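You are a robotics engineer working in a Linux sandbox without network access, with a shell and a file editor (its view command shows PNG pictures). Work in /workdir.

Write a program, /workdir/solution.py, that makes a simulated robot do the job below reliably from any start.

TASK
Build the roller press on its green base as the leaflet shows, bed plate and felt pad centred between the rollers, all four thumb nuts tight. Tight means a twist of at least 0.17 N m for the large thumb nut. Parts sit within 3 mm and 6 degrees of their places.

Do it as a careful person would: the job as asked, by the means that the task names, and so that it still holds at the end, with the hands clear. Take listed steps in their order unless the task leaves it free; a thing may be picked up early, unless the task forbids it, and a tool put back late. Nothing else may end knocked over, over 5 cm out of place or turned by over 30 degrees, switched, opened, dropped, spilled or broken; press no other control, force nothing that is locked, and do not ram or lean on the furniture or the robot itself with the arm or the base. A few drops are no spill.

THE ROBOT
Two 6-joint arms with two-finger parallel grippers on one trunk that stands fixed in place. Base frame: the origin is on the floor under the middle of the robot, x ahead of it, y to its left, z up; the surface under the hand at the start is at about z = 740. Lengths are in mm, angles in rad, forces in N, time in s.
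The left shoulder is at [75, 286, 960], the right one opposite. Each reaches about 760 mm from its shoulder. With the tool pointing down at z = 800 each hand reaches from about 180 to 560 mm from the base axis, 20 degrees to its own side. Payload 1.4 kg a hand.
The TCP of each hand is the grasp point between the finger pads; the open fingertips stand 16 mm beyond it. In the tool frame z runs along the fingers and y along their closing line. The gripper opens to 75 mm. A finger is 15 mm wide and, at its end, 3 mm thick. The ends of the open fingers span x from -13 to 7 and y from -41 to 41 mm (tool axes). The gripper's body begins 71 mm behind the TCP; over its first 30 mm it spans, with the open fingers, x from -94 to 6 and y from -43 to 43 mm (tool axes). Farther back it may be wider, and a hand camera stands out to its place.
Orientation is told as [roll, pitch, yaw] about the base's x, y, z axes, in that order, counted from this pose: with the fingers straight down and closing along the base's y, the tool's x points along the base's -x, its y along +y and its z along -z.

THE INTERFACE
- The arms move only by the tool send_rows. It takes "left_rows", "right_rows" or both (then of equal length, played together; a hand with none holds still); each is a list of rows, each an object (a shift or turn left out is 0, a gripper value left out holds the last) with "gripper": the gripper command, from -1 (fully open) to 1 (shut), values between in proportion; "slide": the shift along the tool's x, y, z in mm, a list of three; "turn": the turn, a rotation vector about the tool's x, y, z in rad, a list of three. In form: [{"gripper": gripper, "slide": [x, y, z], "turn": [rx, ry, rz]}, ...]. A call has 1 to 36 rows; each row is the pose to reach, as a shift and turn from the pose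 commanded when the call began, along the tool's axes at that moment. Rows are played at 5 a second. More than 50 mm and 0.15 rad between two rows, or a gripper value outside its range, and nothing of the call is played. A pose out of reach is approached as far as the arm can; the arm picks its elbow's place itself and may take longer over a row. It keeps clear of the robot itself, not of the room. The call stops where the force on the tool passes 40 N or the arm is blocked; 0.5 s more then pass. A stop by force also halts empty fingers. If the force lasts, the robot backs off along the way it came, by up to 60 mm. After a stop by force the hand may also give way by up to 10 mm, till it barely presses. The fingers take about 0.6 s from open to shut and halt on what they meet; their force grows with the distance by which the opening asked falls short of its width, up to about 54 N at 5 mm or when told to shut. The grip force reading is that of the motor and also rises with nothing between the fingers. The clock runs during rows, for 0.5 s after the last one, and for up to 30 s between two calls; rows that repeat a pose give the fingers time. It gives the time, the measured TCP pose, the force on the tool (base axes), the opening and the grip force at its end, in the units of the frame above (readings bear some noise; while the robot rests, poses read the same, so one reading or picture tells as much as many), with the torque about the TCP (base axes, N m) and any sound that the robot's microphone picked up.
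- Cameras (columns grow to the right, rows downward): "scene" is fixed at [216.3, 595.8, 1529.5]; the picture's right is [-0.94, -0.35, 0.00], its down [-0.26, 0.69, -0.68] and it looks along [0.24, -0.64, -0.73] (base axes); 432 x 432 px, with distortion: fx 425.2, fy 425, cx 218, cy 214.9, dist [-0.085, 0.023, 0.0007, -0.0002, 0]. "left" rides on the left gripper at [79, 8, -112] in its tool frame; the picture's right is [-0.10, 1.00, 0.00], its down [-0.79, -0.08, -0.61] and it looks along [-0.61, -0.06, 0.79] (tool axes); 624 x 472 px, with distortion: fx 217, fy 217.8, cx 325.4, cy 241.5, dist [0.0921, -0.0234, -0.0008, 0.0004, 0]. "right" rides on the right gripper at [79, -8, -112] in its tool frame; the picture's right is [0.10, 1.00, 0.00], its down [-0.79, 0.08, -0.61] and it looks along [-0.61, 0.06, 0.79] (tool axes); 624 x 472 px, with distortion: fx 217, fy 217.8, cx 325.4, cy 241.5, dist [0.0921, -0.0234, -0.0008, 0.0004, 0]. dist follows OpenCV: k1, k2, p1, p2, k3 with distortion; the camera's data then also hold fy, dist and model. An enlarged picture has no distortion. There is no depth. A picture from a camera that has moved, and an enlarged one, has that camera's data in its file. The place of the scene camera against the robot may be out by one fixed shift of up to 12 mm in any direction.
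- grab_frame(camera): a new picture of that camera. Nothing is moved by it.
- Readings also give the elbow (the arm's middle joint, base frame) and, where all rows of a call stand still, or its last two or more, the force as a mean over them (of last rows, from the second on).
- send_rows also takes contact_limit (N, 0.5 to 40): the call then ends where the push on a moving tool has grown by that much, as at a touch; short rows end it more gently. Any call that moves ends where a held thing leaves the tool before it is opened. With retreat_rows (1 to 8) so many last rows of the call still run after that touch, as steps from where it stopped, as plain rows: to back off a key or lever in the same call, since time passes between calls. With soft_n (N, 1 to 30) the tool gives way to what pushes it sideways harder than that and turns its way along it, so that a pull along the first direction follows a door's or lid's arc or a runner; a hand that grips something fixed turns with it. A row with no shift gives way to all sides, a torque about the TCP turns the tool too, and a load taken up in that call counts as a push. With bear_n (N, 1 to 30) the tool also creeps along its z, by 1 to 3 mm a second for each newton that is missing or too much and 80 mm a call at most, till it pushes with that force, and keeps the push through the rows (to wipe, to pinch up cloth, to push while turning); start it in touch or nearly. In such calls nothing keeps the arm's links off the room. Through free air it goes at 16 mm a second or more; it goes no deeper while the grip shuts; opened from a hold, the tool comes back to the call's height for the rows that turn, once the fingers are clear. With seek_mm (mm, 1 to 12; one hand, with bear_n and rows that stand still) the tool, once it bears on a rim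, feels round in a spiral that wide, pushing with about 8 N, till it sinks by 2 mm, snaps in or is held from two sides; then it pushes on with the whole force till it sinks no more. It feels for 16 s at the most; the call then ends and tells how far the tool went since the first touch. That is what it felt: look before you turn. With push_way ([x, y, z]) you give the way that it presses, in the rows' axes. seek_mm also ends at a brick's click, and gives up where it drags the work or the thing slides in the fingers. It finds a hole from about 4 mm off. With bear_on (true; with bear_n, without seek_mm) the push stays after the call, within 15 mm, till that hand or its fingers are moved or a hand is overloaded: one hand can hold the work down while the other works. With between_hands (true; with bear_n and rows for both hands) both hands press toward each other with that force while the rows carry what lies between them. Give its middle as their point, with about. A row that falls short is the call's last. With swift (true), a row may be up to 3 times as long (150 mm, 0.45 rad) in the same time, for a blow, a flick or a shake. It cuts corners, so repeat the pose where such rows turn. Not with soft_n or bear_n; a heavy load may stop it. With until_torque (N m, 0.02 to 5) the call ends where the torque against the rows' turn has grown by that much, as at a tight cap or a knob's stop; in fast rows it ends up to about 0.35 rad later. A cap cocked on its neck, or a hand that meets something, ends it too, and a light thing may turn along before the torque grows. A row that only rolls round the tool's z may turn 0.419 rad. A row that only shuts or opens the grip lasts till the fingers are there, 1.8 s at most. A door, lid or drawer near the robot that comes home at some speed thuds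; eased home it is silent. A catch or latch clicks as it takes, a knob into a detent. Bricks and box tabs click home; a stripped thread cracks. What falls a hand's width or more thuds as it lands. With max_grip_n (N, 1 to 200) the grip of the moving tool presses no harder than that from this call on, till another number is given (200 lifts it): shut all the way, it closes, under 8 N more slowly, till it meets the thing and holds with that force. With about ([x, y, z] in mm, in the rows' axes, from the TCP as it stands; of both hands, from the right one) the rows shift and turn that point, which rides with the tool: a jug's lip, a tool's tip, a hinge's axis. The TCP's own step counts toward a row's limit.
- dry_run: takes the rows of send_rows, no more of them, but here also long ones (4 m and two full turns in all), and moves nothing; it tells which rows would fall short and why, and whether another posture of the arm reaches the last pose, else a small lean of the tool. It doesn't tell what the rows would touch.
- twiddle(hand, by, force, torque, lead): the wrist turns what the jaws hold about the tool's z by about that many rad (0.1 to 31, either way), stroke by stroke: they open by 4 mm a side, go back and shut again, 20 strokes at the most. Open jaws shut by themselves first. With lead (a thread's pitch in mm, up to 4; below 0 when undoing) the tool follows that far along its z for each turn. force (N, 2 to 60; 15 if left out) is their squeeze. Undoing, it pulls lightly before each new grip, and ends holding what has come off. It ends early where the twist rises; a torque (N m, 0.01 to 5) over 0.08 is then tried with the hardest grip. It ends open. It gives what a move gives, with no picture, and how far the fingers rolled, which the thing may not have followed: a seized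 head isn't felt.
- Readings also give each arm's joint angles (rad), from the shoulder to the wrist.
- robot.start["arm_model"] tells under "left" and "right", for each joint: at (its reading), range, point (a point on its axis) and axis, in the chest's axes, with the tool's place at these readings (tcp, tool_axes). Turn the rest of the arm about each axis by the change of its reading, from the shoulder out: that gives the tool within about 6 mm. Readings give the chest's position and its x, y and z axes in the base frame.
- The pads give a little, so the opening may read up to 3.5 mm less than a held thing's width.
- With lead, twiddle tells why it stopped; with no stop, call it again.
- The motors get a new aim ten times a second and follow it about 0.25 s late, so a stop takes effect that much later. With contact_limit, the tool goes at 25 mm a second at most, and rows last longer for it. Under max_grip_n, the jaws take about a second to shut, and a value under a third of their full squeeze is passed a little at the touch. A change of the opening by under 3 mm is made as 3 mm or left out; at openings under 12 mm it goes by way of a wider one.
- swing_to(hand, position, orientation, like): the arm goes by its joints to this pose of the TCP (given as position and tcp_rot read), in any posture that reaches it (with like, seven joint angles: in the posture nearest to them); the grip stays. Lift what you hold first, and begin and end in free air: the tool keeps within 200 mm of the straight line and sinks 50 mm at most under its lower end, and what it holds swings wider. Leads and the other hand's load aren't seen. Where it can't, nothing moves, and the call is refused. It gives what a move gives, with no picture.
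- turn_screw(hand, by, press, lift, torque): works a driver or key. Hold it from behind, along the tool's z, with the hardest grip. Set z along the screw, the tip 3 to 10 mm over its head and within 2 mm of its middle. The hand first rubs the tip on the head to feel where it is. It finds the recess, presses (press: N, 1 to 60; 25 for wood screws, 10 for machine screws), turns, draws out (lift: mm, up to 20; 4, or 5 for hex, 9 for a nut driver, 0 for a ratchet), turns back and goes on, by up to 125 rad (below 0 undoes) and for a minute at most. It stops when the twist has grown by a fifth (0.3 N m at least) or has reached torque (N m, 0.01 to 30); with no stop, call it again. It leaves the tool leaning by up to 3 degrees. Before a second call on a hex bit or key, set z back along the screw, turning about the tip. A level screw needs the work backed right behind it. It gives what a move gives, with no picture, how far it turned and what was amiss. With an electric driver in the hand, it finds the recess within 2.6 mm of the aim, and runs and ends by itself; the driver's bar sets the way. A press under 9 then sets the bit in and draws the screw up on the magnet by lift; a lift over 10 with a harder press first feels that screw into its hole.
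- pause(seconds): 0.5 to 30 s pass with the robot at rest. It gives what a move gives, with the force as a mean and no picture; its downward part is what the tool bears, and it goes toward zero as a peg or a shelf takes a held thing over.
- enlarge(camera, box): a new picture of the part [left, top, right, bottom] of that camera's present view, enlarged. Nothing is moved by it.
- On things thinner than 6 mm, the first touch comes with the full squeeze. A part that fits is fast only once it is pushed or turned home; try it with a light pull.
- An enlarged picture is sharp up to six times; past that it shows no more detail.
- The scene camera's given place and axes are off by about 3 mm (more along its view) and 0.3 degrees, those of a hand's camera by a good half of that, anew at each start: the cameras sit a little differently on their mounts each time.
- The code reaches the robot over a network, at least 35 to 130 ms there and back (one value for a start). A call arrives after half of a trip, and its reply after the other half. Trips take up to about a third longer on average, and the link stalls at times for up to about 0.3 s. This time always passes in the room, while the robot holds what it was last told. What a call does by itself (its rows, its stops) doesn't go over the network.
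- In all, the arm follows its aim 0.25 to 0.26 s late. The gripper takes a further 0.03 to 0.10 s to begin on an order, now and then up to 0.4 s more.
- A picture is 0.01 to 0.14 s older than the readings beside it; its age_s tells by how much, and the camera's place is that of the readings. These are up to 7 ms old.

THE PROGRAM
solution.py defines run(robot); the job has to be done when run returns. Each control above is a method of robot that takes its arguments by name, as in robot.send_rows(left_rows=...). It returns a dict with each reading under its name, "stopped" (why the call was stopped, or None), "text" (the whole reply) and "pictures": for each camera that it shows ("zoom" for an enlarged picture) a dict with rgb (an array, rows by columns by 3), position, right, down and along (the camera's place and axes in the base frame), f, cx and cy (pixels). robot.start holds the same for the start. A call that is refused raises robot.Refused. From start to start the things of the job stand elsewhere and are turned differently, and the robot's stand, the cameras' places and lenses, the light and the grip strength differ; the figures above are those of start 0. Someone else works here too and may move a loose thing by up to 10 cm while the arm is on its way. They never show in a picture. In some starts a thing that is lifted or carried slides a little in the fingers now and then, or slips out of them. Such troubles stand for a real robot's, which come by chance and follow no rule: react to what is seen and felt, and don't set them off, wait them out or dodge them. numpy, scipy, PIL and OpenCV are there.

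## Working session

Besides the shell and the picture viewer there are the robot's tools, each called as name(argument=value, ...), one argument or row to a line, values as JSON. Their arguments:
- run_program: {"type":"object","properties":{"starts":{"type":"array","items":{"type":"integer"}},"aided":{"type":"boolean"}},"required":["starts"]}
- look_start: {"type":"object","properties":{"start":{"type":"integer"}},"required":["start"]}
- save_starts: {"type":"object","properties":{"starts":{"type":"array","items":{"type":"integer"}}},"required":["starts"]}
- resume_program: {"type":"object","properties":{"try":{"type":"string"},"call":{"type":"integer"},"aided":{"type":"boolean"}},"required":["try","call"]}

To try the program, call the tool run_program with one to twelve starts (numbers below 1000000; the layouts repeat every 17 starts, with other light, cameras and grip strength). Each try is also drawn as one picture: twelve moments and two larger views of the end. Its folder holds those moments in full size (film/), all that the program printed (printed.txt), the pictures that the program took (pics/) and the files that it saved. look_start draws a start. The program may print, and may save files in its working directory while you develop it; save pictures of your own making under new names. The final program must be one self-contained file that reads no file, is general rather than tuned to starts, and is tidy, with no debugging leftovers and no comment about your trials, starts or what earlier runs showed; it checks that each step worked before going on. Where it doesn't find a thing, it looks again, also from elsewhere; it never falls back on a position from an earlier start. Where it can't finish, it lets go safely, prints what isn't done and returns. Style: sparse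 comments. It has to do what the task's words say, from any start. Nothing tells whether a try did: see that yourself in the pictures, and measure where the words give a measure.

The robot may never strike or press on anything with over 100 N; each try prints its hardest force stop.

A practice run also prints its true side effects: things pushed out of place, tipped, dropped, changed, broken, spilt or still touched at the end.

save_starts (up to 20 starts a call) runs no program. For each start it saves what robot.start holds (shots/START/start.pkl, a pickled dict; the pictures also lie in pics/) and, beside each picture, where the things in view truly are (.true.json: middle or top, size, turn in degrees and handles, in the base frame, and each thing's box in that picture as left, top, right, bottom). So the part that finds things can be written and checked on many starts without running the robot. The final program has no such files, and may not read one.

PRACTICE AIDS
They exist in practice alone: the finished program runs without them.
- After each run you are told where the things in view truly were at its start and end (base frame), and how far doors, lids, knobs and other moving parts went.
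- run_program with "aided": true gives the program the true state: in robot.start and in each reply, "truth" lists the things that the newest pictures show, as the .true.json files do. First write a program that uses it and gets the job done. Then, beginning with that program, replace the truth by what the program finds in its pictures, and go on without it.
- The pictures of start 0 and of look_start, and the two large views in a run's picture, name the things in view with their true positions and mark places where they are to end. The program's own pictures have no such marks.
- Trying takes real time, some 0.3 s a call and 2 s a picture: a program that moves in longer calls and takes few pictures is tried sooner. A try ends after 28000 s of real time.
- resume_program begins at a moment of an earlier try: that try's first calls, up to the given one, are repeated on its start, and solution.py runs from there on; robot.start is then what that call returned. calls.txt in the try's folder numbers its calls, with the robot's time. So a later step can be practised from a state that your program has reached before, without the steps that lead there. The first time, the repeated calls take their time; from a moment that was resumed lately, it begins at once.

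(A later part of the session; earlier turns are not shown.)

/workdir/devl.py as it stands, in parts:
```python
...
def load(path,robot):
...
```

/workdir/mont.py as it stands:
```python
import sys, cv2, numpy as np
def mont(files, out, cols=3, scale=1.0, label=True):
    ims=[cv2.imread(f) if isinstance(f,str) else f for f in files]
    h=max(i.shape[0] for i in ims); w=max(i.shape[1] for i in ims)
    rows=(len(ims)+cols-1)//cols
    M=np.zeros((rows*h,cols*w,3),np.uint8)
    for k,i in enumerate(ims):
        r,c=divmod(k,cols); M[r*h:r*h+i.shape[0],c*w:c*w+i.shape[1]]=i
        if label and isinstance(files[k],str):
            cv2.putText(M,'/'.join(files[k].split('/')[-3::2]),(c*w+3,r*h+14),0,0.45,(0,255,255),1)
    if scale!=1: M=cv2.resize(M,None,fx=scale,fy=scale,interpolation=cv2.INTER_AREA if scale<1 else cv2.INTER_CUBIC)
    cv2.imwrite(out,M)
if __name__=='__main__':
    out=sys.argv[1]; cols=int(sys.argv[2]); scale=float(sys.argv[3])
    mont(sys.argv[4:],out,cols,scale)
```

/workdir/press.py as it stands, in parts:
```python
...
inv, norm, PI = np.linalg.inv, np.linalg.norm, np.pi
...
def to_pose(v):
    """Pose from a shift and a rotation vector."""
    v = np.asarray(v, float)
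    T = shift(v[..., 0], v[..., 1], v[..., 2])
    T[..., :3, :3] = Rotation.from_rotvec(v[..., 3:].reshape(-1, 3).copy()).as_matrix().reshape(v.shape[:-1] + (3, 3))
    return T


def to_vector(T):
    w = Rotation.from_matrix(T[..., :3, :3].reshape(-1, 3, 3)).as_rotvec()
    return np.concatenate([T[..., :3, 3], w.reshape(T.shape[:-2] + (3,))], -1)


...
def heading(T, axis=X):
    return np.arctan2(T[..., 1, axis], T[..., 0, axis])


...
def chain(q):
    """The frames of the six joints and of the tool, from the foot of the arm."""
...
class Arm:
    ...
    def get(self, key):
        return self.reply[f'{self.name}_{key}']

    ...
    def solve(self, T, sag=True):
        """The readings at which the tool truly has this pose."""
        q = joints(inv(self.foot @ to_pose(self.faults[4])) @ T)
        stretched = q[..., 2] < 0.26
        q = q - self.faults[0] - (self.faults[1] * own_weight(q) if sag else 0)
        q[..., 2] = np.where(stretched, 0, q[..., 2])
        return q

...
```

```bash
cd /workdir; timeout 500 python t12.py 11 12 7; nproc; free -g
```

```text
0 left 010 0.79 300 [ 3.  -1.7  0.9 -1.5 -0.6  6.6] [-0.19  0.52  1.16  1.1   0.17 -0.91] [-1  1 -1 -1  1 -1]
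1 left 013 0.66 481 [-0.  -0.1 -0.4  1.8 -1.  -1.4] [-0.38 -0.41  2.58 -0.01  0.28  1.26] [-1 -1  1 -1  1  1]
2 left 015 0.70 533 [ 0.5 -0.4 -0.  -0.6  0.4  0.6] [-1.06  0.48  1.44  1.16 -0.51  1.09] [-1  1 -1  1 -1 -1]
3 left 018 0.69 559 [ 0.6  0.1  0.4 -0.1 -1.2 -0.2] [ 0.22 -0.18  2.46  0.14  0.6  -1.68] [ 1 -1  1 -1  1 -1]
4 left 020 0.81 409 [ 0.2  0.   0.  -1.  -0.1  1.6] [-0.74  0.54  1.36  1.27 -0.85 -1.37] [-1  1 -1  1 -1  1]
5 left 023 0.73 548 [ 0.4 -0.5 -0.1 -1.2  0.1  0.4] [-0.8  -0.16  2.09  0.57 -0.65 -1.49] [-1 -1  1 -1  1 -1]
6 left 025 0.84 457 [0.1 0.1 0.3 0.3 1.7 1.2] [ 0.03  0.3   1.62  1.24  0.31 -1.43] [ 1  1 -1  1  1  1]
7 left 028 0.75 489 [ 0.5 -0.1 -0.4  0.8 -0.7  0.7] [ 0.28  0.48  1.61  0.88  0.81 -0.98] [ 1  1 -1 -1  1  1]
8 left 030 0.78 552 [ 0.2 -0.2 -0.1 -0.3 -0.3  0.7] [-0.12  0.52  1.24  1.26  0.76  0.77] [-1  1 -1  1 -1  1]
9 right 034 0.89 339 [-0.6 -0.9  0.1  0.4 -1.5 -2.6] [ 0.69  0.64  1.21  0.6  -0.09 -0.24] [ 1  1 -1 -1 -1 -1]
10 right 037 0.86 441 [-0.5 -0.5  0.1  0.8  0.  -0.4] [ 0.27  0.52  1.5   1.06 -0.54  1.79] [-1 -1  1  1 -1  1]
11 right 039 0.76 610 [ 0.2 -0.6 -0.2 -1.9  0.3  0.5] [ 0.91 -0.06  2.21  0.03  0.43  1.44] [ 1 -1  1 -1  1 -1]
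12 right 042 0.77 617 [ 0.6 -0.5 -0.2  1.   1.4 -0.2] [ 1.2   0.63  1.24  1.24  0.49 -1.87] [ 1  1 -1  1  1 -1]
13 right 044 0.86 387 [ 0.6 -0.4 -0.2 -5.8  1.1  2.3] [ 0.86 -0.04  2.33 -0.2  -0.04 -0.98] [-1 -1  1 -1 -1  1]
14 right 047 0.90 363 [ 0.9  5.4  1.  -1.6 -0.3  5.2] [ 0.45  0.7   1.18  0.84 -0.9  -0.49] [-1  1 -1  1 -1  1]
15 right 049 0.77 632 [-0.  -0.2  0.1  2.9 -0.6  0.2] [1.1  0.56 1.16 1.03 0.71 0.97] [ 1 -1 -1  1  1  1]
16 right 052 0.78 629 [ 1.  -0.2  0.1  1.1 -0.5  0.6] [1.12 0.63 1.18 1.02 0.84 0.95] [ 1  1  1 -1  1 -1]
17 right 054 0.83 476 [ 0.9  3.2  0.5 -0.4 -0.4  2.3] [ 0.16  0.7   1.33  0.76 -0.74  1.35] [-1  1  1 -1 -1  1]
[[0.8, 0.0, -0.0, -0.1, 0.6, -1.8], [0.0, -0.0, -0.4, -0.7, 0.8, -0.0], [-0.1, -0.3, 0.1, -0.3, 0.7, -0.3], [0.8, -0.5, 0.0, -0.2, -0.1, -0.1], [0.1, 1.2, 0.1, 0.4, 0.6, 0.0]]
[[0.7, -0.0, -0.1, -1.8, -0.1, -0.8], [0.0, 0.2, 0.1, -0.3, 1.0, 0.0], [-0.9, 1.1, -0.1, 0.9, -0.5, -0.1], [-0.3, 1.0, -1.4, 0.3, -0.3, -0.2], [-0.1, -1.2, 0.1, -0.2, -0.1, 0.0]]
[10.5  2.8  1.5  1.4  1.1  0.9  2.   1.4  1.9  1.7  6.7  1.8  2.5  4.4 18.2  1.7  2.2 11.5] [464.16  101.568 749.   ]
0 left 007 0.80 492 [ 0.6 -0.  -0.4 -0.2 -1.1  0.5] [-0.15  0.51  1.22  0.89  0.13 -0.11] [-1  1 -1 -1  1 -1]
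1 left 010 0.68 458 [ 0.3 -0.7 -0.   0.5 -1.4  2.7] [-0.83  0.05  2.18  0.14 -0.33  1.75] [-1 -1  1 -1 -1  1]
2 left 012 0.72 547 [ 0.2  0.3  0.2 -1.   1.5  1.1] [-0.96  0.69  1.24  1.35 -0.58  1.53] [-1  1 -1  1 -1 -1]
3 left 016 0.75 463 [ 0.2  0.1  0.1  0.3 -1.4 -0.6] [-0.22 -0.12  2.43 -0.18  0.   -1.59] [ 1 -1  1 -1  1 -1]
4 left 018 0.81 562 [ 0.3  0.2 -0.  -3.   1.3  3.5] [-0.8   0.44  1.45  0.78 -0.87 -1.77] [-1  1 -1  1 -1 -1]
5 left 021 0.87 474 [ 0.4 -0.1  0.4  0.8 -0.6  1.2] [-0.01  0.33  1.59  1.08  0.3  -1.72] [ 1 -1  1  1  1  1]
6 left 023 0.72 550 [-0.1  0.2 -0.2  3.7  0.1 -1.5] [ 0.15  0.28  2.    0.19  0.66 -1.48] [ 1 -1  1 -1  1  1]
7 left 026 0.81 651 [-0.3 -0.1 -0.2  0.4  0.7 -0.1] [0.   0.49 1.29 0.86 0.81 0.  ] [-1  1 -1  1  1  1]
8 left 028 0.83 629 [-0.3 -3.   0.2  1.   3.8  0.9] [-0.18  0.67  1.14  0.83  0.56  0.19] [-1  1 -1 -1 -1  1]
9 right 032 0.78 456 [ 0.1 -0.4 -0.3 -0.9 -1.1 -0.7] [ 0.42  0.51  1.3   0.63 -0.22 -0.06] [ 1  1 -1 -1 -1  1]
10 right 035 0.83 423 [ 0.3  0.1 -0.2  1.  -1.2  0.1] [ 1.2   0.61  1.45  0.69  0.62 -1.65] [ 1  1  1  1  1 -1]
11 right 038 0.78 601 [-0.2  0.   0.1  0.   0.5 -0.9] [ 0.75  0.15  2.   -0.01  0.29  1.34] [-1 -1  1 -1 -1  1]
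12 right 040 0.76 627 [ 0.1 -0.1 -0.  -0.1 -1.2  1. ] [ 0.33  0.4   1.69  0.73 -0.46  1.89] [-1  1 -1  1 -1  1]
13 right 043 0.73 545 [-0.2  0.   0.1  0.3  0.7 -1.2] [0.83 0.53 1.19 1.09 0.53 1.54] [ 1  1 -1  1  1 -1]
14 right 045 0.85 670 [ 0.5 -0.  -0.  -0.5 -0.7  1.3] [ 0.36  0.66  1.23  0.5  -0.65  0.53] [-1  1  1 -1 -1 -1]
15 right 048 0.82 588 [-0.6 -0.1  0.3  0.1  1.7 -0.1] [ 0.7   0.18  2.1  -0.17 -0.16 -1.06] [ 1 -1  1 -1  1 -1]
16 right 050 0.72 519 [-0.2  0.   0.1  0.3  0.1 -0.2] [ 1.14  0.72  1.2   0.62  0.54 -1.44] [ 1  1 -1  1  1 -1]
17 right 053 0.75 489 [-0.1 -0.1  0.1 -0.5  0.6 -0.5] [ 1.1   0.58  1.35  1.01  0.38 -1.55] [-1 -1  1  1 -1 -1]
[[0.6, -0.1, -0.2, 1.7, 0.1, -0.3], [0.0, 1.0, 0.7, 0.8, -0.8, 0.0], [-0.5, -0.9, 0.8, -0.5, -0.9, -0.6], [0.3, -0.4, 0.2, 0.4, 0.1, 0.0], [0.1, 1.4, -0.6, -0.0, 0.2, 0.0]]
[[0.5, 0.2, -0.0, -0.0, -0.4, 0.7], [0.0, -0.1, -0.1, -0.4, 0.8, 0.0], [-0.8, -0.5, -0.4, -0.0, -0.0, 0.3], [-0.5, 0.2, -0.8, -0.5, 0.1, 0.0], [-0.1, -1.4, 0.3, -0.3, 0.0, 0.0]]
[ 2.   2.2  2.4  1.   3.1  1.9  2.6  1.7 10.8  1.1  2.   0.8  1.   1.   1.7  1.9  0.5  1.1] [539.397 108.102 749.   ]
0 left 007 0.82 428 [ 0.2  0.2 -0.2  0.8 -0.   0.5] [-0.03  0.36  1.27  1.13  0.03 -0.41] [-1  1 -1 -1  1 -1]
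1 left 010 0.71 442 [ 0.5 -0.3 -0.5  1.  -0.5  1.2] [-0.66 -0.42  2.55  0.2  -0.21  1.88] [-1 -1  1 -1 -1  1]
2 left 012 0.77 569 [ 0.7  0.1  0.3  0.5 -0.4  0.9] [-0.9   0.26  1.9   1.11 -0.59  1.6 ] [-1  1 -1  1 -1 -1]
3 left 015 0.81 568 [-0.9 -0.5 -0.3 -0.1 -0.3 -0.6] [0.24 0.57 1.15 1.34 0.79 0.99] [ 1  1 -1  1  1 -1]
4 left 018 0.77 536 [-0.2 -0.2  0.3  0.1 -0.8 -1.5] [ 0.47  0.09  2.16  0.33  0.74 -1.43] [ 1 -1  1 -1 -1 -1]
5 left 021 0.83 621 [ 0.2  0.  -0.8 -0.1  1.8  1.3] [-0.79  0.67  1.18  1.18 -0.84 -0.72] [-1  1 -1  1 -1  1]
6 left 024 0.88 436 [-0.3  0.4  0.1  1.1  0.2  0.3] [ 0.34  0.35  1.58  1.37  0.39 -1.67] [ 1 -1  1  1  1 -1]
7 left 026 0.70 498 [ 0.5  0.1  0.3 -1.   0.8  1.1] [-0.36 -0.26  2.17  0.53 -0.43 -1.69] [-1 -1  1 -1 -1 -1]
8 left 029 0.88 551 [ 0.2 -0.   0.1 -1.7  0.   0.5] [-0.63  0.06  1.87  0.72 -0.81 -1.88] [-1  1 -1  1 -1 -1]
9 right 033 0.80 475 [ 0.1 -0.9 -0.2 -0.7  0.4 -0.1] [ 0.66  0.59  1.32  0.46 -0.07  0.58] [ 1  1 -1 -1 -1  1]
10 right 036 0.76 496 [ 0.2 -0.2 -0.   0.3 -0.4  0.7] [ 1.14  0.49  1.59  0.47  0.37 -1.75] [ 1 -1  1  1  1 -1]
11 right 038 0.88 563 [ 0.4  0.3  0.5 -1.2  2.   2.6] [ 0.6   0.68  1.23  0.56 -0.77 -1.82] [-1  1 -1  1 -1 -1]
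12 right 041 0.81 521 [-1.  -0.2 -0.1 -1.1  0.9 -1. ] [ 0.93  0.37  1.85 -0.13  0.03 -0.94] [ 1 -1  1 -1  1  1]
13 right 043 0.85 518 [-0.4 -0.1 -0.  -0.5  0.5 -0.6] [ 1.09  0.68  1.27  0.3   0.48 -0.34] [ 1  1 -1  1  1  1]
14 right 046 0.84 630 [-0.1 -0.4 -0.  -0.7 -1.5 -0.5] [ 0.62  0.43  1.68  0.07 -0.31  1.02] [-1 -1  1 -1 -1  1]
15 right 048 0.76 500 [-0.5 -0.2 -0.2  0.8 -1.1 -1.5] [ 0.59  0.62  1.18  0.94 -0.16  1.73] [-1  1 -1  1  1  1]
16 right 051 0.76 581 [ 0.1 -0.8  0.6 -0.4 -1.3 -2.5] [0.86 0.58 1.14 0.65 0.3  1.53] [ 1 -1 -1 -1  1 -1]
17 right 053 0.77 614 [-0.6 -0.6  0.3  1.3 -0.1 -0.9] [0.97 0.37 1.7  0.14 0.48 1.48] [ 1 -1  1 -1  1 -1]
[[0.2, -0.1, 0.0, -0.3, 0.2, -0.2], [0.0, 0.4, -0.2, 0.7, 0.1, -0.0], [-0.5, -0.0, -0.2, -0.1, 0.6, 0.4], [0.6, -0.8, -1.1, 1.0, -0.6, 0.1], [-0.0, 0.6, -0.0, 0.2, 0.9, 0.0]]
[[-0.0, -0.1, -0.1, -0.7, -0.6, 0.1], [0.0, 0.9, 0.2, -1.1, 0.1, 0.0], [1.3, 0.6, 1.5, 0.4, 1.0, 0.4], [-0.8, 0.5, 0.3, 0.3, 0.3, -0.0], [0.0, -0.6, 0.4, -0.9, 0.4, -0.0]]
[0.8 1.7 1.4 2.4 1.3 1.6 1.5 1.2 1.5 1.3 1.5 2.6 3.1 1.1 1.4 1.8 1.5 1.4] [510.373 195.677 749.   ]
2
               total        used        free      shared  buff/cache   available
Mem:               3           0           3           0           0           3
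Swap:              0           0           0
```

```bash
cd /workdir; cat t13.py; ls runs/044_start12/dbg | wc -l; ls runs/044_start12/pics | wc -l; cat runs/044_start12/pics/028_zoom.json; cat runs/044_start12/calls.txt | sed -n 20,30p | cut -c1-200
```

```text
from devl import *
import glob
for s in (12,11,0):
    print('==',s)
    for f in sorted(glob.glob(f'runs/044_start{s}/*.ck'),key=os.path.getmtime)[:14]:
        b=load(f,None); o=os.path.basename(f).ljust(16)
        for a in b.arms:
            j=np.array(a.get('joint angles')); q=joints(inv(a.foot)@a.read_pose())
            o+=f" {a.name[0]} {j} {q.round(3)} err {(a.tool(q)-a.read_pose())[:3,3].round()}"
        print(o)
420
746
{"position": [450.4, 227.8, 989.5], "right": [0.6324, 0.7072, -0.3162], "down": [0.3828, 0.0695, 0.9212], "along": [0.6735, -0.7036, -0.2268], "f": 485.9, "cx": 179.9, "cy": 507.0, "age_s": 0.048}20 39.5 s send_rows
21 39.6 s enlarge
22 42.2 s send_rows
23 42.3 s enlarge
24 46.1 s send_rows
25 50.4 s send_rows
26 50.5 s enlarge
27 56.1 s send_rows
28 56.3 s enlarge
29 63.9 s send_rows
30 64.0 s enlarge
```

```bash
cd /workdir; python t13.py | cut -c1-260 | head -32; cat lg; grep -n "   base" runs/044_start12/log.txt | cut -c1-100 | head -70
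```

```text
== 12
s0find_base.ck   l [-0.583 -0.152  0.     1.836  1.182  1.567 -0.058] [ 0.583 -0.151  1.834  1.184  0.004  0.058] err [-2. -1.  1.] r [-0.576 -0.166  0.     1.841  1.206  1.564 -0.136] [-0.575 -0.165  1.84   1.206 -0.007 -0.136] err [-2.  1.  1.]
s0calibrate.ck   l [-0.572 -0.173  0.     1.84   1.073  1.562 -0.103] [ 0.571 -0.174  1.84   1.074  0.009  0.103] err [-26.  -4.  -7.] r [ 1.098  0.576  0.     1.349  1.009  1.95  -1.545] [ 1.098  0.576  1.348  1.011  0.379 -1.545] err [-16.   4.  -7.]
s0survey.ck      l [0.133 0.667 0.    1.265 1.157 1.419 0.757] [-0.134  0.667  1.264  1.159  0.152 -0.757] err [-18.  20.  -0.] r [-0.599 -0.195  0.     1.874  1.148  1.585 -0.117] [-0.598 -0.194  1.872  1.15   0.014 -0.118] err [6. 8. 1.]
p.ck             l [0.133 0.667 0.    1.265 1.157 1.419 0.757] [-0.134  0.667  1.264  1.159  0.152 -0.757] err [-18.  20.  -0.] r [-0.599 -0.195  0.     1.874  1.148  1.585 -0.117] [-0.598 -0.194  1.872  1.15   0.014 -0.118] err [6. 8. 1.]
s0d.ck           l [0.216 0.342 0.    1.419 1.073 1.267 0.492] [-0.216  0.343  1.416  1.077  0.303 -0.491] err [-18.  20.  -4.] r [-0.597 -0.195  0.     1.868  1.152  1.574 -0.106] [-0.598 -0.196  1.867  1.153  0.003 -0.108] err [6. 8. 1.]
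s1.ck            l [0.426 0.677 0.    1.098 1.241 1.587 1.96 ] [-0.425  0.68   1.095  1.243 -0.015 -1.96 ] err [-13.  28.  -8.] r [-0.597 -0.195  0.     1.868  1.152  1.574 -0.106] [-0.598 -0.194  1.865  1.155  0.002 -0.107] err [6. 8. 1.]
s2.ck            l [-0.532 -0.185  0.     1.843  1.07   1.562 -0.08 ] [ 0.531 -0.184  1.842  1.071  0.009  0.081] err [-26.  -3.  -7.] r [ 0.684  0.504  0.     1.614  0.347  0.972 -0.695] [ 0.683  0.505  1.612  0.35  -0.6   -0.695] err [-18.   6.  -3.]
s3.ck            l [0.419 0.438 0.    1.581 0.723 1.33  0.457] [-0.419  0.438  1.582  0.722  0.241 -0.458] err [-14.  25.  -7.] r [-0.6   -0.194  0.     1.871  1.147  1.583 -0.115] [-0.6   -0.192  1.87   1.148  0.011 -0.116] err [6. 8. 1.]
s4.ck            l [-0.531 -0.183  0.     1.847  1.07   1.567 -0.086] [ 0.53  -0.183  1.845  1.071  0.002  0.085] err [-26.  -3.  -7.] r [ 0.555  0.583  0.     1.548  0.463  0.885 -0.904] [ 0.554  0.582  1.547  0.463 -0.685 -0.904] err [-16.   8.  -2.]
s4c.ck           l [0.356 0.51  0.    1.185 1.044 1.374 1.185] [-0.356  0.509  1.186  1.042  0.197 -1.185] err [-13.  26. -10.] r [-0.597 -0.197  0.     1.869  1.148  1.585 -0.11 ] [-0.598 -0.195  1.867  1.149  0.015 -0.11 ] err [6. 8. 1.]
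s5.ck            l [0.298 0.84  0.    0.911 1.175 1.243 1.031] [-0.298  0.84   0.911  1.175  0.329 -1.032] err [-13.  25.  -6.] r [-0.6   -0.199  0.     1.868  1.148  1.58  -0.119] [-0.602 -0.197  1.866  1.15   0.01  -0.118] err [6. 8. 1.]
s5c.ck           l [0.382 0.613 0.    0.984 1.255 1.475 1.168] [-0.382  0.614  0.985  1.254  0.097 -1.169] err [-14.  26.  -8.] r [-0.6   -0.199  0.     1.868  1.148  1.58  -0.119] [-0.602 -0.197  1.866  1.15   0.01  -0.118] err [6. 8. 1.]
s6.ck            l [-0.534 -0.182  0.     1.841  1.086  1.567 -0.079] [ 0.533 -0.183  1.842  1.086  0.002  0.076] err [-26.  -3.  -7.] r [0.461 1.028 0.    0.768 1.211 1.    1.772] [ 0.46   1.027  0.766  1.213 -0.57   1.772] err [-12.  10.  -1.]
s7.ck            l [0.565 0.272 0.    1.915 0.202 1.946 0.414] [-0.566  0.273  1.916  0.202 -0.376 -0.414] err [-11.  29. -16.] r [-0.597 -0.199  0.     1.88   1.147  1.58  -0.117] [-0.599 -0.199  1.879  1.146  0.007 -0.118] err [6. 8. 1.]
== 11
s0find_base.ck   l [0.241 0.574 0.    0.998 1.159 1.129 0.702] [-0.24   0.573  1.     1.158  0.442 -0.701] err [-2.  1.  1.] r [-0.574 -0.152  0.     1.838  1.178  1.571 -0.038] [-0.573 -0.152  1.836  1.18   0.001 -0.037] err [-2.  1.  1.]
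s0calibrate.ck   l [-0.571 -0.182  0.     1.864  1.161  1.583 -0.199] [ 0.571 -0.181  1.863  1.161 -0.012  0.199] err [-0.  4.  1.] r [0.164 0.7   0.    1.326 0.761 0.829 1.349] [ 0.165  0.7    1.325  0.764 -0.741  1.348] err [ 5. 17.  7.]
s0survey.ck      l [ 0.361  0.716  0.     1.133  1.199  1.792 -1.075] [-0.362  0.718  1.13   1.202 -0.221  1.074] err [-1. 17. -4.] r [-0.611 -0.182  0.     1.864  1.264  1.573 -0.024] [-0.611 -0.181  1.865  1.264  0.    -0.025] err [ 25. -11.   5.]
p.ck             l [ 0.361  0.716  0.     1.133  1.199  1.792 -1.075] [-0.362  0.718  1.13   1.202 -0.221  1.074] err [-1. 17. -4.] r [-0.611 -0.182  0.     1.864  1.264  1.573 -0.024] [-0.611 -0.181  1.865  1.264  0.    -0.025] err [ 25. -11.   5.]
s0d.ck           l [0.024 0.375 0.    1.578 1.257 1.199 0.923] [-0.025  0.374  1.579  1.256  0.371 -0.923] err [10. 12.  5.] r [-0.611 -0.187  0.     1.873  1.258  1.56  -0.023] [-0.611 -0.188  1.872  1.259 -0.012 -0.023] err [ 25. -11.   5.]
s1.ck            l [0.262 0.489 0.    1.525 1.054 1.283 1.74 ] [-0.261  0.489  1.526  1.055  0.287 -1.739] err [13. 16.  3.] r [-0.611 -0.187  0.     1.873  1.258  1.56  -0.023] [-0.611 -0.188  1.872  1.259 -0.012 -0.023] err [ 25. -11.   5.]
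s2.ck            l [ 0.672  0.386  0.     1.564  1.089  1.471 -0.997] [-0.671  0.386  1.564  1.09   0.098  0.996] err [ 2. 12. -1.] r [-0.609 -0.185  0.     1.869  1.264  1.564 -0.021] [-0.61  -0.185  1.87   1.263 -0.007 -0.021] err [ 25. -11.   5.]
s3.ck            l [0.417 0.361 0.    1.712 0.77  1.36  0.374] [-0.418  0.36   1.713  0.769  0.212 -0.374] err [ 7. 10.  3.] r [-0.609 -0.185  0.     1.869  1.264  1.564 -0.021] [-0.61  -0.185  1.87   1.263 -0.007 -0.021] err [ 25. -11.   5.]
s4.ck            l [-0.524 -0.185  0.     1.862  1.157  1.592 -0.175] [ 0.523 -0.185  1.862  1.158 -0.02   0.175] err [-0.  4.  1.] r [ 0.623  0.632  0.     1.431  0.737  1.023 -0.761] [ 0.624  0.632  1.431  0.736 -0.547 -0.761] err [ 7. 24.  7.]
s4c.ck           l [ 0.977  0.576  0.     1.312  1.15   1.983 -1.433] [-0.977  0.576  1.313  1.149 -0.413  1.432] err [ 7. 18. -6.] r [-0.614 -0.188  0.     1.861  1.264  1.567 -0.026] [-0.613 -0.189  1.862  1.263 -0.003 -0.024] err [ 25. -11.   5.]
s5.ck            l [-0.529 -0.182  0.     1.857  1.168  1.585 -0.188] [ 0.53  -0.182  1.855  1.168 -0.013  0.189] err [-0.  4.  1.] r [ 0.668  0.717  0.     1.237  0.953  1.152 -0.791] [ 0.668  0.716  1.24   0.952 -0.419 -0.79 ] err [ 8. 26.  5.]
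s5c.ck           l [ 0.983  0.618  0.     1.311  1.19   1.946 -1.541] [-0.984  0.618  1.312  1.19  -0.376  1.54 ] err [ 7. 19. -6.] r [-0.609 -0.185  0.     1.862  1.26   1.571 -0.023] [-0.61  -0.185  1.863  1.261 -0.001 -0.022] err [ 25. -11.   5.]
s6.ck            l [-0.525 -0.183  0.     1.857  1.166  1.59  -0.185] [ 0.525 -0.182  1.856  1.168 -0.019  0.185] err [-0.  4.  1.] r [0.473 0.918 0.    1.045 1.103 0.888 1.89 ] [ 0.472  0.921  1.041  1.108 -0.681  1.888] err [-1. 19.  5.]
fail.ck          l [-0.531 -0.19   0.     1.868  1.166  1.588 -0.173] [ 0.53  -0.191  1.867  1.166 -0.02   0.172] err [-0.  4.  1.] r [0.204 0.431 0.    1.349 1.312 1.269 0.813] [ 0.204  0.43   1.35   1.313 -0.302  0.814] err [15. 14.  2.]
== 0
s0find_base.ck   l [-0.585 -0.155  0.     1.843  1.18   1.564 -0.056] [ 0.586 -0.156  1.841  1.182  0.007  0.057] err [-2. -1.  1.] r [-0.581 -0.155  0.     1.84   1.185  1.566 -0.059] [-0.582 -0.156  1.839  1.186 -0.006 -0.06 ] err [-2.  1.  1.]
#!/bin/sh
# lg [run-dir-glob] [max indent]
for d in $(ls -d /workdir/runs/${1:-$(ls /workdir/runs | tail -1)}*); do echo "== $d"; grep -Ev "^ {$((${2:-20}+1)),}" $d/log.txt | grep -v CHECKPOINT | sed -E 's/array//g; s/([^ ]) +/\1 /g; s/\[ /[/g; s/ \]/]/g; s/\.([] ])/\1/g'; done
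137:   base 0.85 [ 1.3 -5.4 -0.7] [-0.004 -0.     0.001]
143:   base 0.79 [-0.7  0.8  0.4] [ 0.002  0.001 -0.002]
145:   base 0.85 [1.5 0.5 0.3] [-0.002 -0.003 -0.   ]
158:   base 0.8 [-0.9 -3.9 -0.7] [-0.001  0.002  0.004]
170:   base 0.82 [ 0.3 -7.1 -0.4] [-0.005  0.001  0.007]
191:   base 0.84 [-0.3 -0.1 -0.6] [-0.005  0.004 -0.001]
209:   base 0.83 [-0.  -1.6 -0.3] [-0.006  0.003 -0.   ]
219:   base 0.82 [ 0.2 -0.4 -0.7] [-0.004  0.001 -0.002]
233:   base 0.83 [-0.3  0.6 -0.6] [-0.004  0.001 -0.002]
265:   base 0.84 [-1.2  6.1 -0.6] [-0.003 -0.    -0.004]
283:   base 0.81 [-0.3  0.3 -0.1] [ 0.    -0.003  0.001]
306:   base 0.89 [0.4 0.3 0.4] [-0.001 -0.004 -0.003]
318:   base 0.87 [-0.3  0.9 -0.5] [-0.001 -0.003 -0.002]
333:   base 0.83 [-0.1 -0.1  0.4] [-0.003  0.    -0.001]
357:   base 0.81 [-0.7  0.5  0.5] [0.001 0.001 0.   ]
374:   base 0.77 [-0.7  0.7  1. ] [-0.003  0.003 -0.002]
407:   base 0.8 [-0.7  1.3 -0.5] [ 0.001  0.    -0.003]
411:   base 0.76 [ 1.8 -9.4 -0.1] [-0.006 -0.001  0.003]
416:   base 0.71 [-2.7 10.1  0.1] [ 0.002  0.    -0.005]
427:   base 0.79 [-0.3  1.1 -0.1] [0.002 0.001 0.002]
442:   base 0.72 [1.1 0.1 0.1] [ 0.     0.001 -0.   ]
467:   base 0.75 [ 0.4  0.4 -0.7] [ 0.     0.001 -0.001]
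469:   base 0.69 [  2.6 -10.3  -0.2] [-0.006 -0.001  0.005]
473:   base 0.2 [-1.4  1.9  0.4] [-0.001  0.     0.012]
474:   base 0.74 [-2.1  9.5 -0. ] [ 0.002 -0.001 -0.003]
490:   base 0.74 [0.3 1.1 0.7] [ 0.001 -0.001 -0.002]
503:   base 0.76 [-0.3  1.1  0.5] [ 0.003  0.    -0.002]
524:   base 0.77 [-0.5  1.1  0.1] [ 0.001  0.001 -0.002]
539:   base 0.76 [ 0.4  0.5 -0.6] [-0.001  0.     0.   ]
553:   base 0.74 [ 0.4 -0.7  0.1] [ 0.001 -0.     0.002]
578:   base 0.74 [ 0.2 -0.6  0.1] [-0.004 -0.001  0.   ]
580:   base 0.75 [ 0.3  0.4 -0.6] [-0.    -0.    -0.002]
582:   base 0.8 [-0.5  0.9  0.3] [ 0.002  0.002 -0.001]
601:   base 0.74 [ 0.5  1.4 -0. ] [-0.001  0.001 -0.002]
616:   base 0.82 [-0.4  1.3 -0.5] [-0.     0.001 -0.003]
629:   base 0.85 [ 0.3  1.4 -0.2] [-0.001  0.001 -0.002]
647:   base 0.8 [ 0.   1.5 -0.4] [-0.002  0.001 -0.003]
668:   base 0.77 [ 0.2  1.3 -0.2] [-0.003  0.001 -0.003]
689:   base 0.78 [-0.1  1.  -0.2] [-0.001  0.001 -0.003]
734:   base 0.76 [-0.2  1.  -0.6] [-0.002  0.001 -0.001]
750:   base 0.78 [ 1.  -0.2 -0.1] [-0.001  0.001  0.002]
763:   base 0.81 [0.  0.5 0.2] [ 0.001 -0.001 -0.003]
773:   base 0.8 [-0.1  0.5 -0.4] [ 0.     0.001 -0.002]
794:   base 0.8 [-0.   1.  -0.6] [ 0.001  0.001 -0.002]
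819:   base 0.85 [-1.5 -0.2  0.7] [-0.004  0.006  0.001]
836:   base 0.78 [-1.1 -2.8  2.4] [-0.007  0.004  0.   ]
853:   base 0.76 [-1.2 -3.   2.1] [-0.006  0.004 -0.001]
864:   base 0.77 [-1.2 -2.5  2.1] [-0.007  0.005  0.   ]
883:   base 0.77 [-1.3 -2.6  2.2] [-0.006  0.004 -0.001]
905:   base 0.77 [-1.4 -2.9  2.3] [-0.007  0.004 -0.001]
934:   base 0.8 [ 0.  -0.9  0.2] [-0.005  0.001 -0.002]
950:   base 0.81 [ 0.8 -2.   0.9] [-0.006  0.001  0.002]
961:   base 0.76 [-0.1 -0.2 -0.5] [ 0.002 -0.001 -0.001]
975:   base 0.72 [-0.4 -0.   0.6] [ 0.003  0.    -0.001]
988:   base 0.77 [ 2.1  1.4 -0.2] [ 0.001 -0.003 -0.   ]
1001:   base 0.73 [2.2 0.5 0.2] [-0.002 -0.005 -0.001]
1016:   base 0.85 [ 1.7 -0.   0.2] [-0.005 -0.004 -0.001]
1030:   base 0.83 [ 1.  -0.6  0.2] [-0.006 -0.003  0.001]
1034:   base 0.8 [ 1.4 -0.1 -0.6] [-0.001 -0.003  0.002]
1050:   base 0.87 [ 1.1 -1.6 -1.1] [0.001 0.001 0.   ]
1066:   base 0.89 [ 0.5 -2.2 -0.5] [-0.002  0.002  0.002]
1090:   base 0.89 [ 1.2 -2.4 -0.5] [-0.002  0.001  0.002]
1112:   base 0.9 [ 1.  -2.1 -1.5] [-0.001  0.001  0.002]
1137:   base 0.84 [ 0.8 -2.3 -0.9] [-0.001  0.001 -0.001]
1139:   base 0.68 [ 1.   1.5 -0.9] [ 0.001 -0.001  0.   ]
1165:   base 0.59 [-0.4  0.1 -0.6] [-0.001  0.002 -0.001]
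1178:   base 0.63 [-0.4 -0.6 -0.1] [-0.001  0.001  0.001]
1193:   base 0.57 [ 0.1 -0.7  0.1] [-0.002  0.001  0.001]
1216:   base 0.5 [-0.  -0.8 -1.3] [-0.001  0.001  0.   ]
1217:   base 0.52 [-0.  -0.8 -1.3] [-0.001  0.     0.001]
```

```bash
cd /workdir; cat > t14.py <<'EOF'
from devl import *
import glob
def sightings(s,run='044'):
    b=load(f'runs/{run}_start{s}/s0d.ck',None); out=[]
    for f in sorted(glob.glob(f'runs/{run}_start{s}/dbg/*.pkl')):
        v,k,T,others,tag=pickle.load(open(f,'rb'))
        if tag!='base': continue
        tool=v['blockers'][0][1]
        arm=min(b.arms,key=lambda a:norm(to_vector(inv(tool@to_pose(a.faults[3])@a.mount)@v['pose'])))
        out.append((os.path.basename(f)[:3],arm,arm.solve(tool),tool,T,v))
    return b,out
if __name__=='__main__':
    b,out=sightings(int(sys.argv[1]))
    M=np.median([o[4][:3,3] for o in out],0); H=np.median([heading(o[4]) for o in out])
    for n,arm,q,tool,T,v in out:
        if arm.name[0]==sys.argv[2]:
            F=arm.foot@np.array(chain(q+arm.faults[0]))
            print(n,(T[:3,3]-M).round(1),round(1e3*(heading(T)-H)),q.round(2),'tool',tool[:3,3].round(),'err',(tool-arm.foot@chain(q)[6])[:3,3].round(),round(norm((tool-arm.foot@chain(q)[6])[:3,3])),'pitch %.2f'%q[1:4].sum())
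EOF
python t14.py 12 l | sed -E 's/ +/ /g; s/\. / /g'| head -60
```

```text
014 [116.1 18 -0.5] 12 [-0.3 0.77 1.1 0.86 -0.1 -0.27] tool [534 182 887.] err [-19 27 -9.] 34 pitch 2.73
016 [-1.3 1 0.5] -2 [-0.22 0.34 1.42 1.07 0.3 -0.49] tool [410 168 988.] err [-17 20 -4.] 27 pitch 2.84
020 [ 2.5 0.2 -0.5] 2 [-0.56 0.82 0.93 1.21 0.14 1.04] tool [469 87 907.] err [-14 31 -6.] 35 pitch 2.95
022 [ 5.8 1.4 -0.3] 4 [-0.55 0.83 0.88 1.22 0.13 1.04] tool [476 87 913.] err [-14 31 -7.] 35 pitch 2.93
024 [ 5.8 1.2 -0.5] 4 [-0.54 0.81 0.9 1.21 0.13 1.04] tool [476 91 917.] err [-14 31 -7.] 35 pitch 2.93
026 [ 7.3 1.5 -0.2] 4 [-0.54 0.84 0.86 1.24 0.12 1.04] tool [477 92 913.] err [-14 31 -7.] 35 pitch 2.95
028 [ 6.1 1.6 -0.5] 3 [-0.55 0.84 0.86 1.24 0.11 1.04] tool [479 90 915.] err [-14 31 -7.] 35 pitch 2.93
030 [ 5.1 1.1 -0.4] 3 [-0.55 0.84 0.88 1.21 0.12 1.04] tool [478 86 907.] err [-14 32 -7.] 35 pitch 2.94
034 [-0.3 0.1 -0.4] 0 [-0.42 0.72 1.1 1.21 -0.01 -1.96] tool [477 94 912.] err [-13 28 -7.] 32 pitch 3.04
035 [-0.7 -0.2 0 ] 1 [-0.43 0.68 1.1 1.24 -0.01 -1.96] tool [471 92 929.] err [-13 28 -7.] 32 pitch 3.02
049 [-0.2 0 0.5] -1 [-0.42 0.44 1.6 0.67 0.23 -0.46] tool [423 97 906.] err [-14 25 -8.] 30 pitch 2.72
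050 [-0.8 -0.6 0.7] 0 [-0.42 0.44 1.58 0.72 0.24 -0.46] tool [417 96 910.] err [-13 25 -7.] 29 pitch 2.75
058 [9.1 2.2 0.1] 3 [-0.26 0.81 0.92 1.23 0.35 -0.91] tool [483 115 937.] err [-13 24 -4.] 28 pitch 2.96
060 [-1 -0.8 0.2] -2 [-0.22 0.41 1.77 0.78 0.33 -1.83] tool [428 138 894.] err [-13 21 -6.] 26 pitch 2.96
061 [-2 -1.1 0 ] 0 [-0.35 0.51 1.19 1.04 0.2 -1.19] tool [466 93 994.] err [-13 25 -10.] 30 pitch 2.74
069 [ 9.3 2.1 -0.1] 3 [-0.3 0.84 0.91 1.17 0.33 -1.03] tool [493 96 927.] err [-13 25 -6.] 29 pitch 2.92
071 [7.4 0.7 0.5] 15 [-0.38 0.62 0.98 1.26 0.1 -1.17] tool [461 100 990.] err [-14 26 -7.] 30 pitch 2.86
072 [-0.1 -0.2 0.1] 0 [-0.38 0.62 0.98 1.26 0.1 -1.17] tool [461 100 990.] err [-14 26 -7.] 30 pitch 2.86
086 [-0.7 0.1 -0.5] 0 [-0.61 0.24 2.14 -0.19 -0.48 -0.36] tool [463 117 895.] err [ -8 27 -20.] 35 pitch 2.19
088 [0.5 0.1 0.2] 2 [-0.61 0.23 2.16 -0.22 -0.49 -0.36] tool [464 120 895.] err [ -7 27 -20.] 34 pitch 2.17
089 [ 0.5 -0 0.2] 0 [-0.6 0.23 2.13 -0.21 -0.49 -0.35] tool [472 118 907.] err [ -7 27 -20.] 35 pitch 2.15
091 [-0.6 0.1 -0.4] -2 [-0.18 0.6 1.31 0.91 0.09 -1.51] tool [518 180 919.] err [-17 24 -9.] 31 pitch 2.82
093 [-1 -0.7 0.5] -1 [-0.18 0.57 1.26 0.98 0.08 -1.57] tool [517 181 944.] err [-17 24 -10.] 31 pitch 2.81
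112 [-1.1 -0.5 -0.4] -1 [-0.55 0.32 1.87 0.23 -0.35 -0.42] tool [464 118 899.] err [-11 29 -16.] 35 pitch 2.41
113 [0 0.7 0.1] 2 [-0.57 0.28 1.92 0.2 -0.37 -0.41] tool [458 121 904.] err [-11 28 -16.] 34 pitch 2.39
129 [ 0.1 -1.8 0.9] 1 [-0.96 0.35 2 0.61 -0.69 1.71] tool [381 111 900.] err [-2 30 -7.] 31 pitch 2.96
131 [ 2.7 -1.3 2.5] 0 [-0.97 0.35 2.01 0.61 -0.7 1.71] tool [378 111 899.] err [-2 29 -7.] 30 pitch 2.97
133 [ 2.9 -1.4 2.3] -1 [-0.95 0.35 2 0.6 -0.7 1.72] tool [383 113 901.] err [-2 29 -7.] 30 pitch 2.96
135 [ 2.4 -1.4 2.3] 0 [-0.97 0.35 2 0.61 -0.71 1.72] tool [381 110 902.] err [-2 29 -7.] 30 pitch 2.96
137 [ 2.4 -1.4 2.4] -1 [-0.96 0.35 2.01 0.59 -0.71 1.72] tool [382 110 902.] err [-2 29 -7.] 30 pitch 2.95
139 [ 2.8 -1.6 2.5] -1 [-0.96 0.36 2 0.6 -0.71 1.72] tool [383 113 901.] err [-2 29 -7.] 30 pitch 2.96
143 [ 0.7 -0.2 0.3] -2 [-0.75 0.32 1.79 0.88 -0.17 1.9 ] tool [383 112 904.] err [-10 31 -7.] 34 pitch 2.99
144 [1.9 0.6 1 ] 2 [-0.76 0.31 1.78 0.91 -0.18 1.9 ] tool [381 116 909.] err [-10 31 -7.] 33 pitch 3.00
149 [ 0.1 -0.3 -0.3] -1 [-0.27 0.61 1.51 0.79 0.49 -1.84] tool [472 88 897.] err [-9 24 -8.] 27 pitch 2.91
150 [-0.1 -0.7 0.7] -1 [-0.27 0.61 1.5 0.82 0.5 -1.85] tool [470 87 901.] err [-9 24 -8.] 27 pitch 2.93
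155 [-1.6 1.8 -0 ] 0 [-0.74 0.7 1.24 1.22 -0.13 0.85] tool [388 95 896.] err [-10 31 -1.] 32 pitch 3.15
156 [-0.7 1.9 0.4] 0 [-0.74 0.69 1.24 1.24 -0.13 0.86] tool [385 100 899.] err [-10 30 -0.] 32 pitch 3.17
161 [-0.1 1.4 0.4] -1 [-0.56 0.61 1.33 0.96 -0.09 -0.53] tool [420 89 897.] err [-13 29 -5.] 32 pitch 2.89
162 [0.4 0.8 0.4] 1 [-0.56 0.6 1.3 1.01 -0.1 -0.53] tool [417 92 905.] err [-13 28 -5.] 32 pitch 2.91
164 [-0.1 1.1 -0.5] 2 [-0.44 0.59 1.17 1.06 -0.15 -0.32] tool [460 145 946.] err [-17 27 -7.] 33 pitch 2.82
170 [ 1.4 0.9 -1 ] 0 [-0.52 0.79 1.03 1.14 0.13 1.08] tool [471 106 894.] err [-15 31 -6.] 34 pitch 2.96
172 [ 2 0.3 -0.3] 2 [-0.51 0.79 1.05 1.13 0.14 1.08] tool [473 109 888.] err [-15 30 -6.] 34 pitch 2.97
174 [ 2.2 1 -0.3] 2 [-0.52 0.79 1.05 1.14 0.13 1.08] tool [471 108 891.] err [-15 30 -6.] 34 pitch 2.97
176 [ 1.9 0.8 -1.3] 2 [-0.5 0.78 1.07 1.11 0.15 1.08] tool [472 111 887.] err [-15 30 -6.] 34 pitch 2.96
177 [ 2.2 0.6 -0.8] -1 [-0.51 0.78 1.04 1.15 0.16 1.08] tool [471 107 895.] err [-15 30 -6.] 34 pitch 2.97
179 [-1.7 0.7 -0.7] 0 [-0.77 0.71 0.95 1.14 -0.08 1.28] tool [457 21 959.] err [ -8 34 -12.] 37 pitch 2.80
185 [-0.2 -0.6 -0.5] -1 [-0.45 0.3 1.92 0.45 0.65 1.01] tool [389 81 888.] err [-12 25 -10.] 30 pitch 2.67
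187 [ 0.5 -0.6 0.1] 1 [-0.47 0.3 1.93 0.42 0.63 1 ] tool [389 77 884.] err [-12 26 -11.] 30 pitch 2.65
189 [ 0.6 -0.1 0.3] 1 [-0.47 0.29 1.94 0.41 0.63 0.99] tool [388 77 884.] err [-12 25 -11.] 30 pitch 2.65
191 [ 0.6 -0.2 -1.1] 1 [-0.46 0.29 1.95 0.41 0.64 1 ] tool [387 81 884.] err [-12 25 -11.] 30 pitch 2.65
192 [ 0.7 -0.3 -1.1] 1 [-0.46 0.29 1.95 0.41 0.64 1 ] tool [387 81 884.] err [-12 25 -11.] 30 pitch 2.65
194 [-0 -1.1 0.2] 0 [-0.46 0.29 1.96 0.38 0.65 1 ] tool [388 76 884.] err [-11 25 -11.] 30 pitch 2.63
196 [-0.3 -0.6 -0.1] 0 [-0.46 0.28 1.96 0.39 0.67 1 ] tool [386 76 886.] err [-11 25 -11.] 30 pitch 2.63
200 [ 0.3 0.3 -0.3] -1 [-0.55 0.38 1.69 0.78 0.3 1.02] tool [388 102 892.] err [-14 28 -7.] 32 pitch 2.85
201 [ 0.3 -0.6 -0.3] 0 [-0.55 0.38 1.69 0.8 0.31 1.02] tool [383 102 894.] err [-14 28 -7.] 32 pitch 2.86
206 [ 2.2 0.2 -0.4] 0 [-0.4 0.77 1.12 1.1 0.19 -1.69] tool [473 66 894.] err [-11 27 -7.] 30 pitch 3.00
207 [ 3.3 0.7 -0.2] 0 [-0.4 0.81 1.06 1.18 0.19 -1.69] tool [471 68 894.] err [-11 27 -6.] 30 pitch 3.05
209 [1.9 2.9 1.3] 3 [-0.56 0.94 0.71 1.26 -0 0.02] tool [470 70 907.] err [-13 31 -6.] 34 pitch 2.90
210 [1 2.6 0.1] 17 [-0.56 0.94 0.71 1.26 -0 0.02] tool [470 70 907.] err [-13 31 -6.] 34 pitch 2.90
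```

```bash
cd /workdir; python - <<'EOF'
from devl import *
for n in ('s4c','s5','s5c'):
    b=load(f'runs/044_start12/{n}.ck',None)
    r=b.arms[0].reply
    print(n,{k:v for k,v in r.items() if k not in ('pictures','text','truth') and not k.startswith('right')})
    print([ (t['name'],t['centre'],t['yaw']) for t in r.get('truth') or [] if 'base' in t['name']], list(r['pictures']))
    print(r['text'][:200])
EOF
grep -n "TRUTH\|   base" runs/044_start12/log.txt | sed -n 1,40p | cut -c1-100
```

```text
s4c {'stopped': None, 'clock': 826.9, 'left_position': [479.0, 66.8, 1002.4], 'left_tcp_rot': [-0.447, 0.019, 0.784], 'left_wrist_force': [-5.3, 2.5, -2.2], 'left_mean force': [-5.7, 2.46, -1.92], 'left_torque': [-0.09, -0.03, 0.02], 'left_gripper_width': 74.7, 'left_gripper_force': 0.0, 'left_joint angles': [0.356, 0.51, 0.0, 1.185, 1.044, 1.374, 1.185], 'left_elbow': [198.9, 248.0, 1191.2], "left joints allow a turn about the tool's z of": [3.316, -0.873], 'chest position': [-0.1, 0.1, 959.9], 'chest axes': [[1.0, 0.0, 0.0], [0.0, 1.0, 0.0], [0.0, 0.0, 1.0]]}
[('green press base', [443.0, 78.0, 808.0], -91.0)] []
clock: 826.9
left_position: [479.0, 66.8, 1002.4]
left_tcp_rot: [-0.447, 0.019, 0.784]
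left_wrist_force: [-5.3, 2.5, -2.2]
left_mean force: [-5.7, 2.46, -1.92]
left_torque: [-0.09, -0.03, 0.02]
left_g
s5 {'stopped': None, 'clock': 891.3, 'left_position': [505.0, 69.6, 932.4], 'left_tcp_rot': [-0.358, 0.162, 0.668], 'left_wrist_force': [-8.8, 2.7, -1.7], 'left_mean force': [-8.2, 2.21, -1.98], 'left_torque': [0.03, -0.05, -0.01], 'left_gripper_width': 74.7, 'left_gripper_force': 0.2, 'left_joint angles': [0.298, 0.84, 0.0, 0.911, 1.175, 1.243, 1.031], 'left_elbow': [266.9, 235.9, 1136.2], "left joints allow a turn about the tool's z of": [3.142, -0.873], 'chest position': [-0.1, 0.1, 959.9], 'chest axes': [[1.0, 0.0, 0.0], [0.0, 1.0, 0.0], [0.0, 0.0, 1.0]]}
[('green press base', [443.0, 78.0, 808.0], -91.0)] []
clock: 891.3
left_position: [505.0, 69.6, 932.4]
left_tcp_rot: [-0.358, 0.162, 0.668]
left_wrist_force: [-8.8, 2.7, -1.7]
left_mean force: [-8.2, 2.21, -1.98]
left_torque: [0.03, -0.05, -0.01]
left_gr
s5c {'stopped': None, 'clock': 894.1, 'left_position': [474.4, 72.8, 998.3], 'left_tcp_rot': [-0.304, -0.026, 0.777], 'left_wrist_force': [6.6, -2.6, 2.1], 'left_mean force': [5.97, -1.99, 2.63], 'left_torque': [0.0, -0.03, -0.02], 'left_gripper_width': 74.7, 'left_gripper_force': 0.2, 'left_joint angles': [0.382, 0.613, 0.0, 0.984, 1.255, 1.475, 1.168], 'left_elbow': [220.0, 236.0, 1176.1], "left joints allow a turn about the tool's z of": [3.316, -0.873], 'chest position': [-0.1, 0.1, 959.9], 'chest axes': [[1.0, 0.0, 0.0], [0.0, 1.0, 0.0], [0.0, 0.0, 1.0]]}
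[('green press base', [443.0, 78.0, 808.0], -91.0)] []
clock: 894.1
left_position: [474.4, 72.8, 998.3]
left_tcp_rot: [-0.304, -0.026, 0.777]
left_wrist_force: [6.6, -2.6, 2.1]
left_mean force: [5.97, -1.99, 2.63]
left_torque: [0.0, -0.03, -0.02]
left_gri
137:   base 0.85 [ 1.3 -5.4 -0.7] [-0.004 -0.     0.001]
143:   base 0.79 [-0.7  0.8  0.4] [ 0.002  0.001 -0.002]
145:   base 0.85 [1.5 0.5 0.3] [-0.002 -0.003 -0.   ]
158:   base 0.8 [-0.9 -3.9 -0.7] [-0.001  0.002  0.004]
166:     TRUTH aligned [  2.3  42.  138. ] 0.0 3
170:   base 0.82 [ 0.3 -7.1 -0.4] [-0.005  0.001  0.007]
186:     TRUTH aligned [  2.2  43.  140. ] 0.0 2
191:   base 0.84 [-0.3 -0.1 -0.6] [-0.005  0.004 -0.001]
205:     TRUTH aligned [ -2.8  45.  137. ] 0.0 2
209:   base 0.83 [-0.  -1.6 -0.3] [-0.006  0.003 -0.   ]
215:     TRUTH aligned [  0.2  45.  139. ] 1.0 2
219:   base 0.82 [ 0.2 -0.4 -0.7] [-0.004  0.001 -0.002]
229:     TRUTH aligned [  3.2  44.1 138. ] 1.0 1
233:   base 0.83 [-0.3  0.6 -0.6] [-0.004  0.001 -0.002]
243:     TRUTH aligned [ -2.8  44.  140. ] 1.0 1
265:   base 0.84 [-1.2  6.1 -0.6] [-0.003 -0.    -0.004]
278:     TRUTH aligned [  1.2  43.  139. ] 180.0 1
282:     TRUTH released [ 0.3 42.  30. ] 180.0 0
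283:   base 0.81 [-0.3  0.3 -0.1] [ 0.    -0.003  0.001]
306:   base 0.89 [0.4 0.3 0.4] [-0.001 -0.004 -0.003]
312:     TRUTH aligned [ 0.3 42.  30. ] 180.0 0
313:     TRUTH aligned [ -0.3 -41.  139. ] 1.0 1
316:     TRUTH released [ 0.3 42.  30. ] 180.0 0
317:     TRUTH released [  0.7 -42.   30. ] 0.0 0
318:   base 0.87 [-0.3  0.9 -0.5] [-0.001 -0.003 -0.002]
333:   base 0.83 [-0.1 -0.1  0.4] [-0.003  0.    -0.001]
342:     TRUTH aligned [-1. -0. 67.] 0.0 27
356:     TRUTH released [ 1. -2. 40.] 0.0 27
357:   base 0.81 [-0.7  0.5  0.5] [0.001 0.001 0.   ]
374:   base 0.77 [-0.7  0.7  1. ] [-0.003  0.003 -0.002]
383:     TRUTH aligned [ 3.1 -2.9 69. ] 3.0 1
406:     TRUTH released [ 1.1 -5.  62. ] 4.0 2
407:   base 0.8 [-0.7  1.3 -0.5] [ 0.001  0.    -0.003]
411:   base 0.76 [ 1.8 -9.4 -0.1] [-0.006 -0.001  0.003]
414:     TRUTH centre [ 1.1 -5.  62. ] 4.0 2
416:   base 0.71 [-2.7 10.1  0.1] [ 0.002  0.    -0.005]
427:   base 0.79 [-0.3  1.1 -0.1] [0.002 0.001 0.002]
430:     TRUTH centre [ 2. -1. 62.] 1.0 6
442:   base 0.72 [1.1 0.1 0.1] [ 0.     0.001 -0.   ]
466:     TRUTH released [ 0. -1. 68.] 1.0 6
```

```bash
cd /workdir; python mont.py tmp/m.jpg 2 1.0 runs/044_start12/dbg/{020,026,058,069}.jpg
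```

```text
(no output)
```

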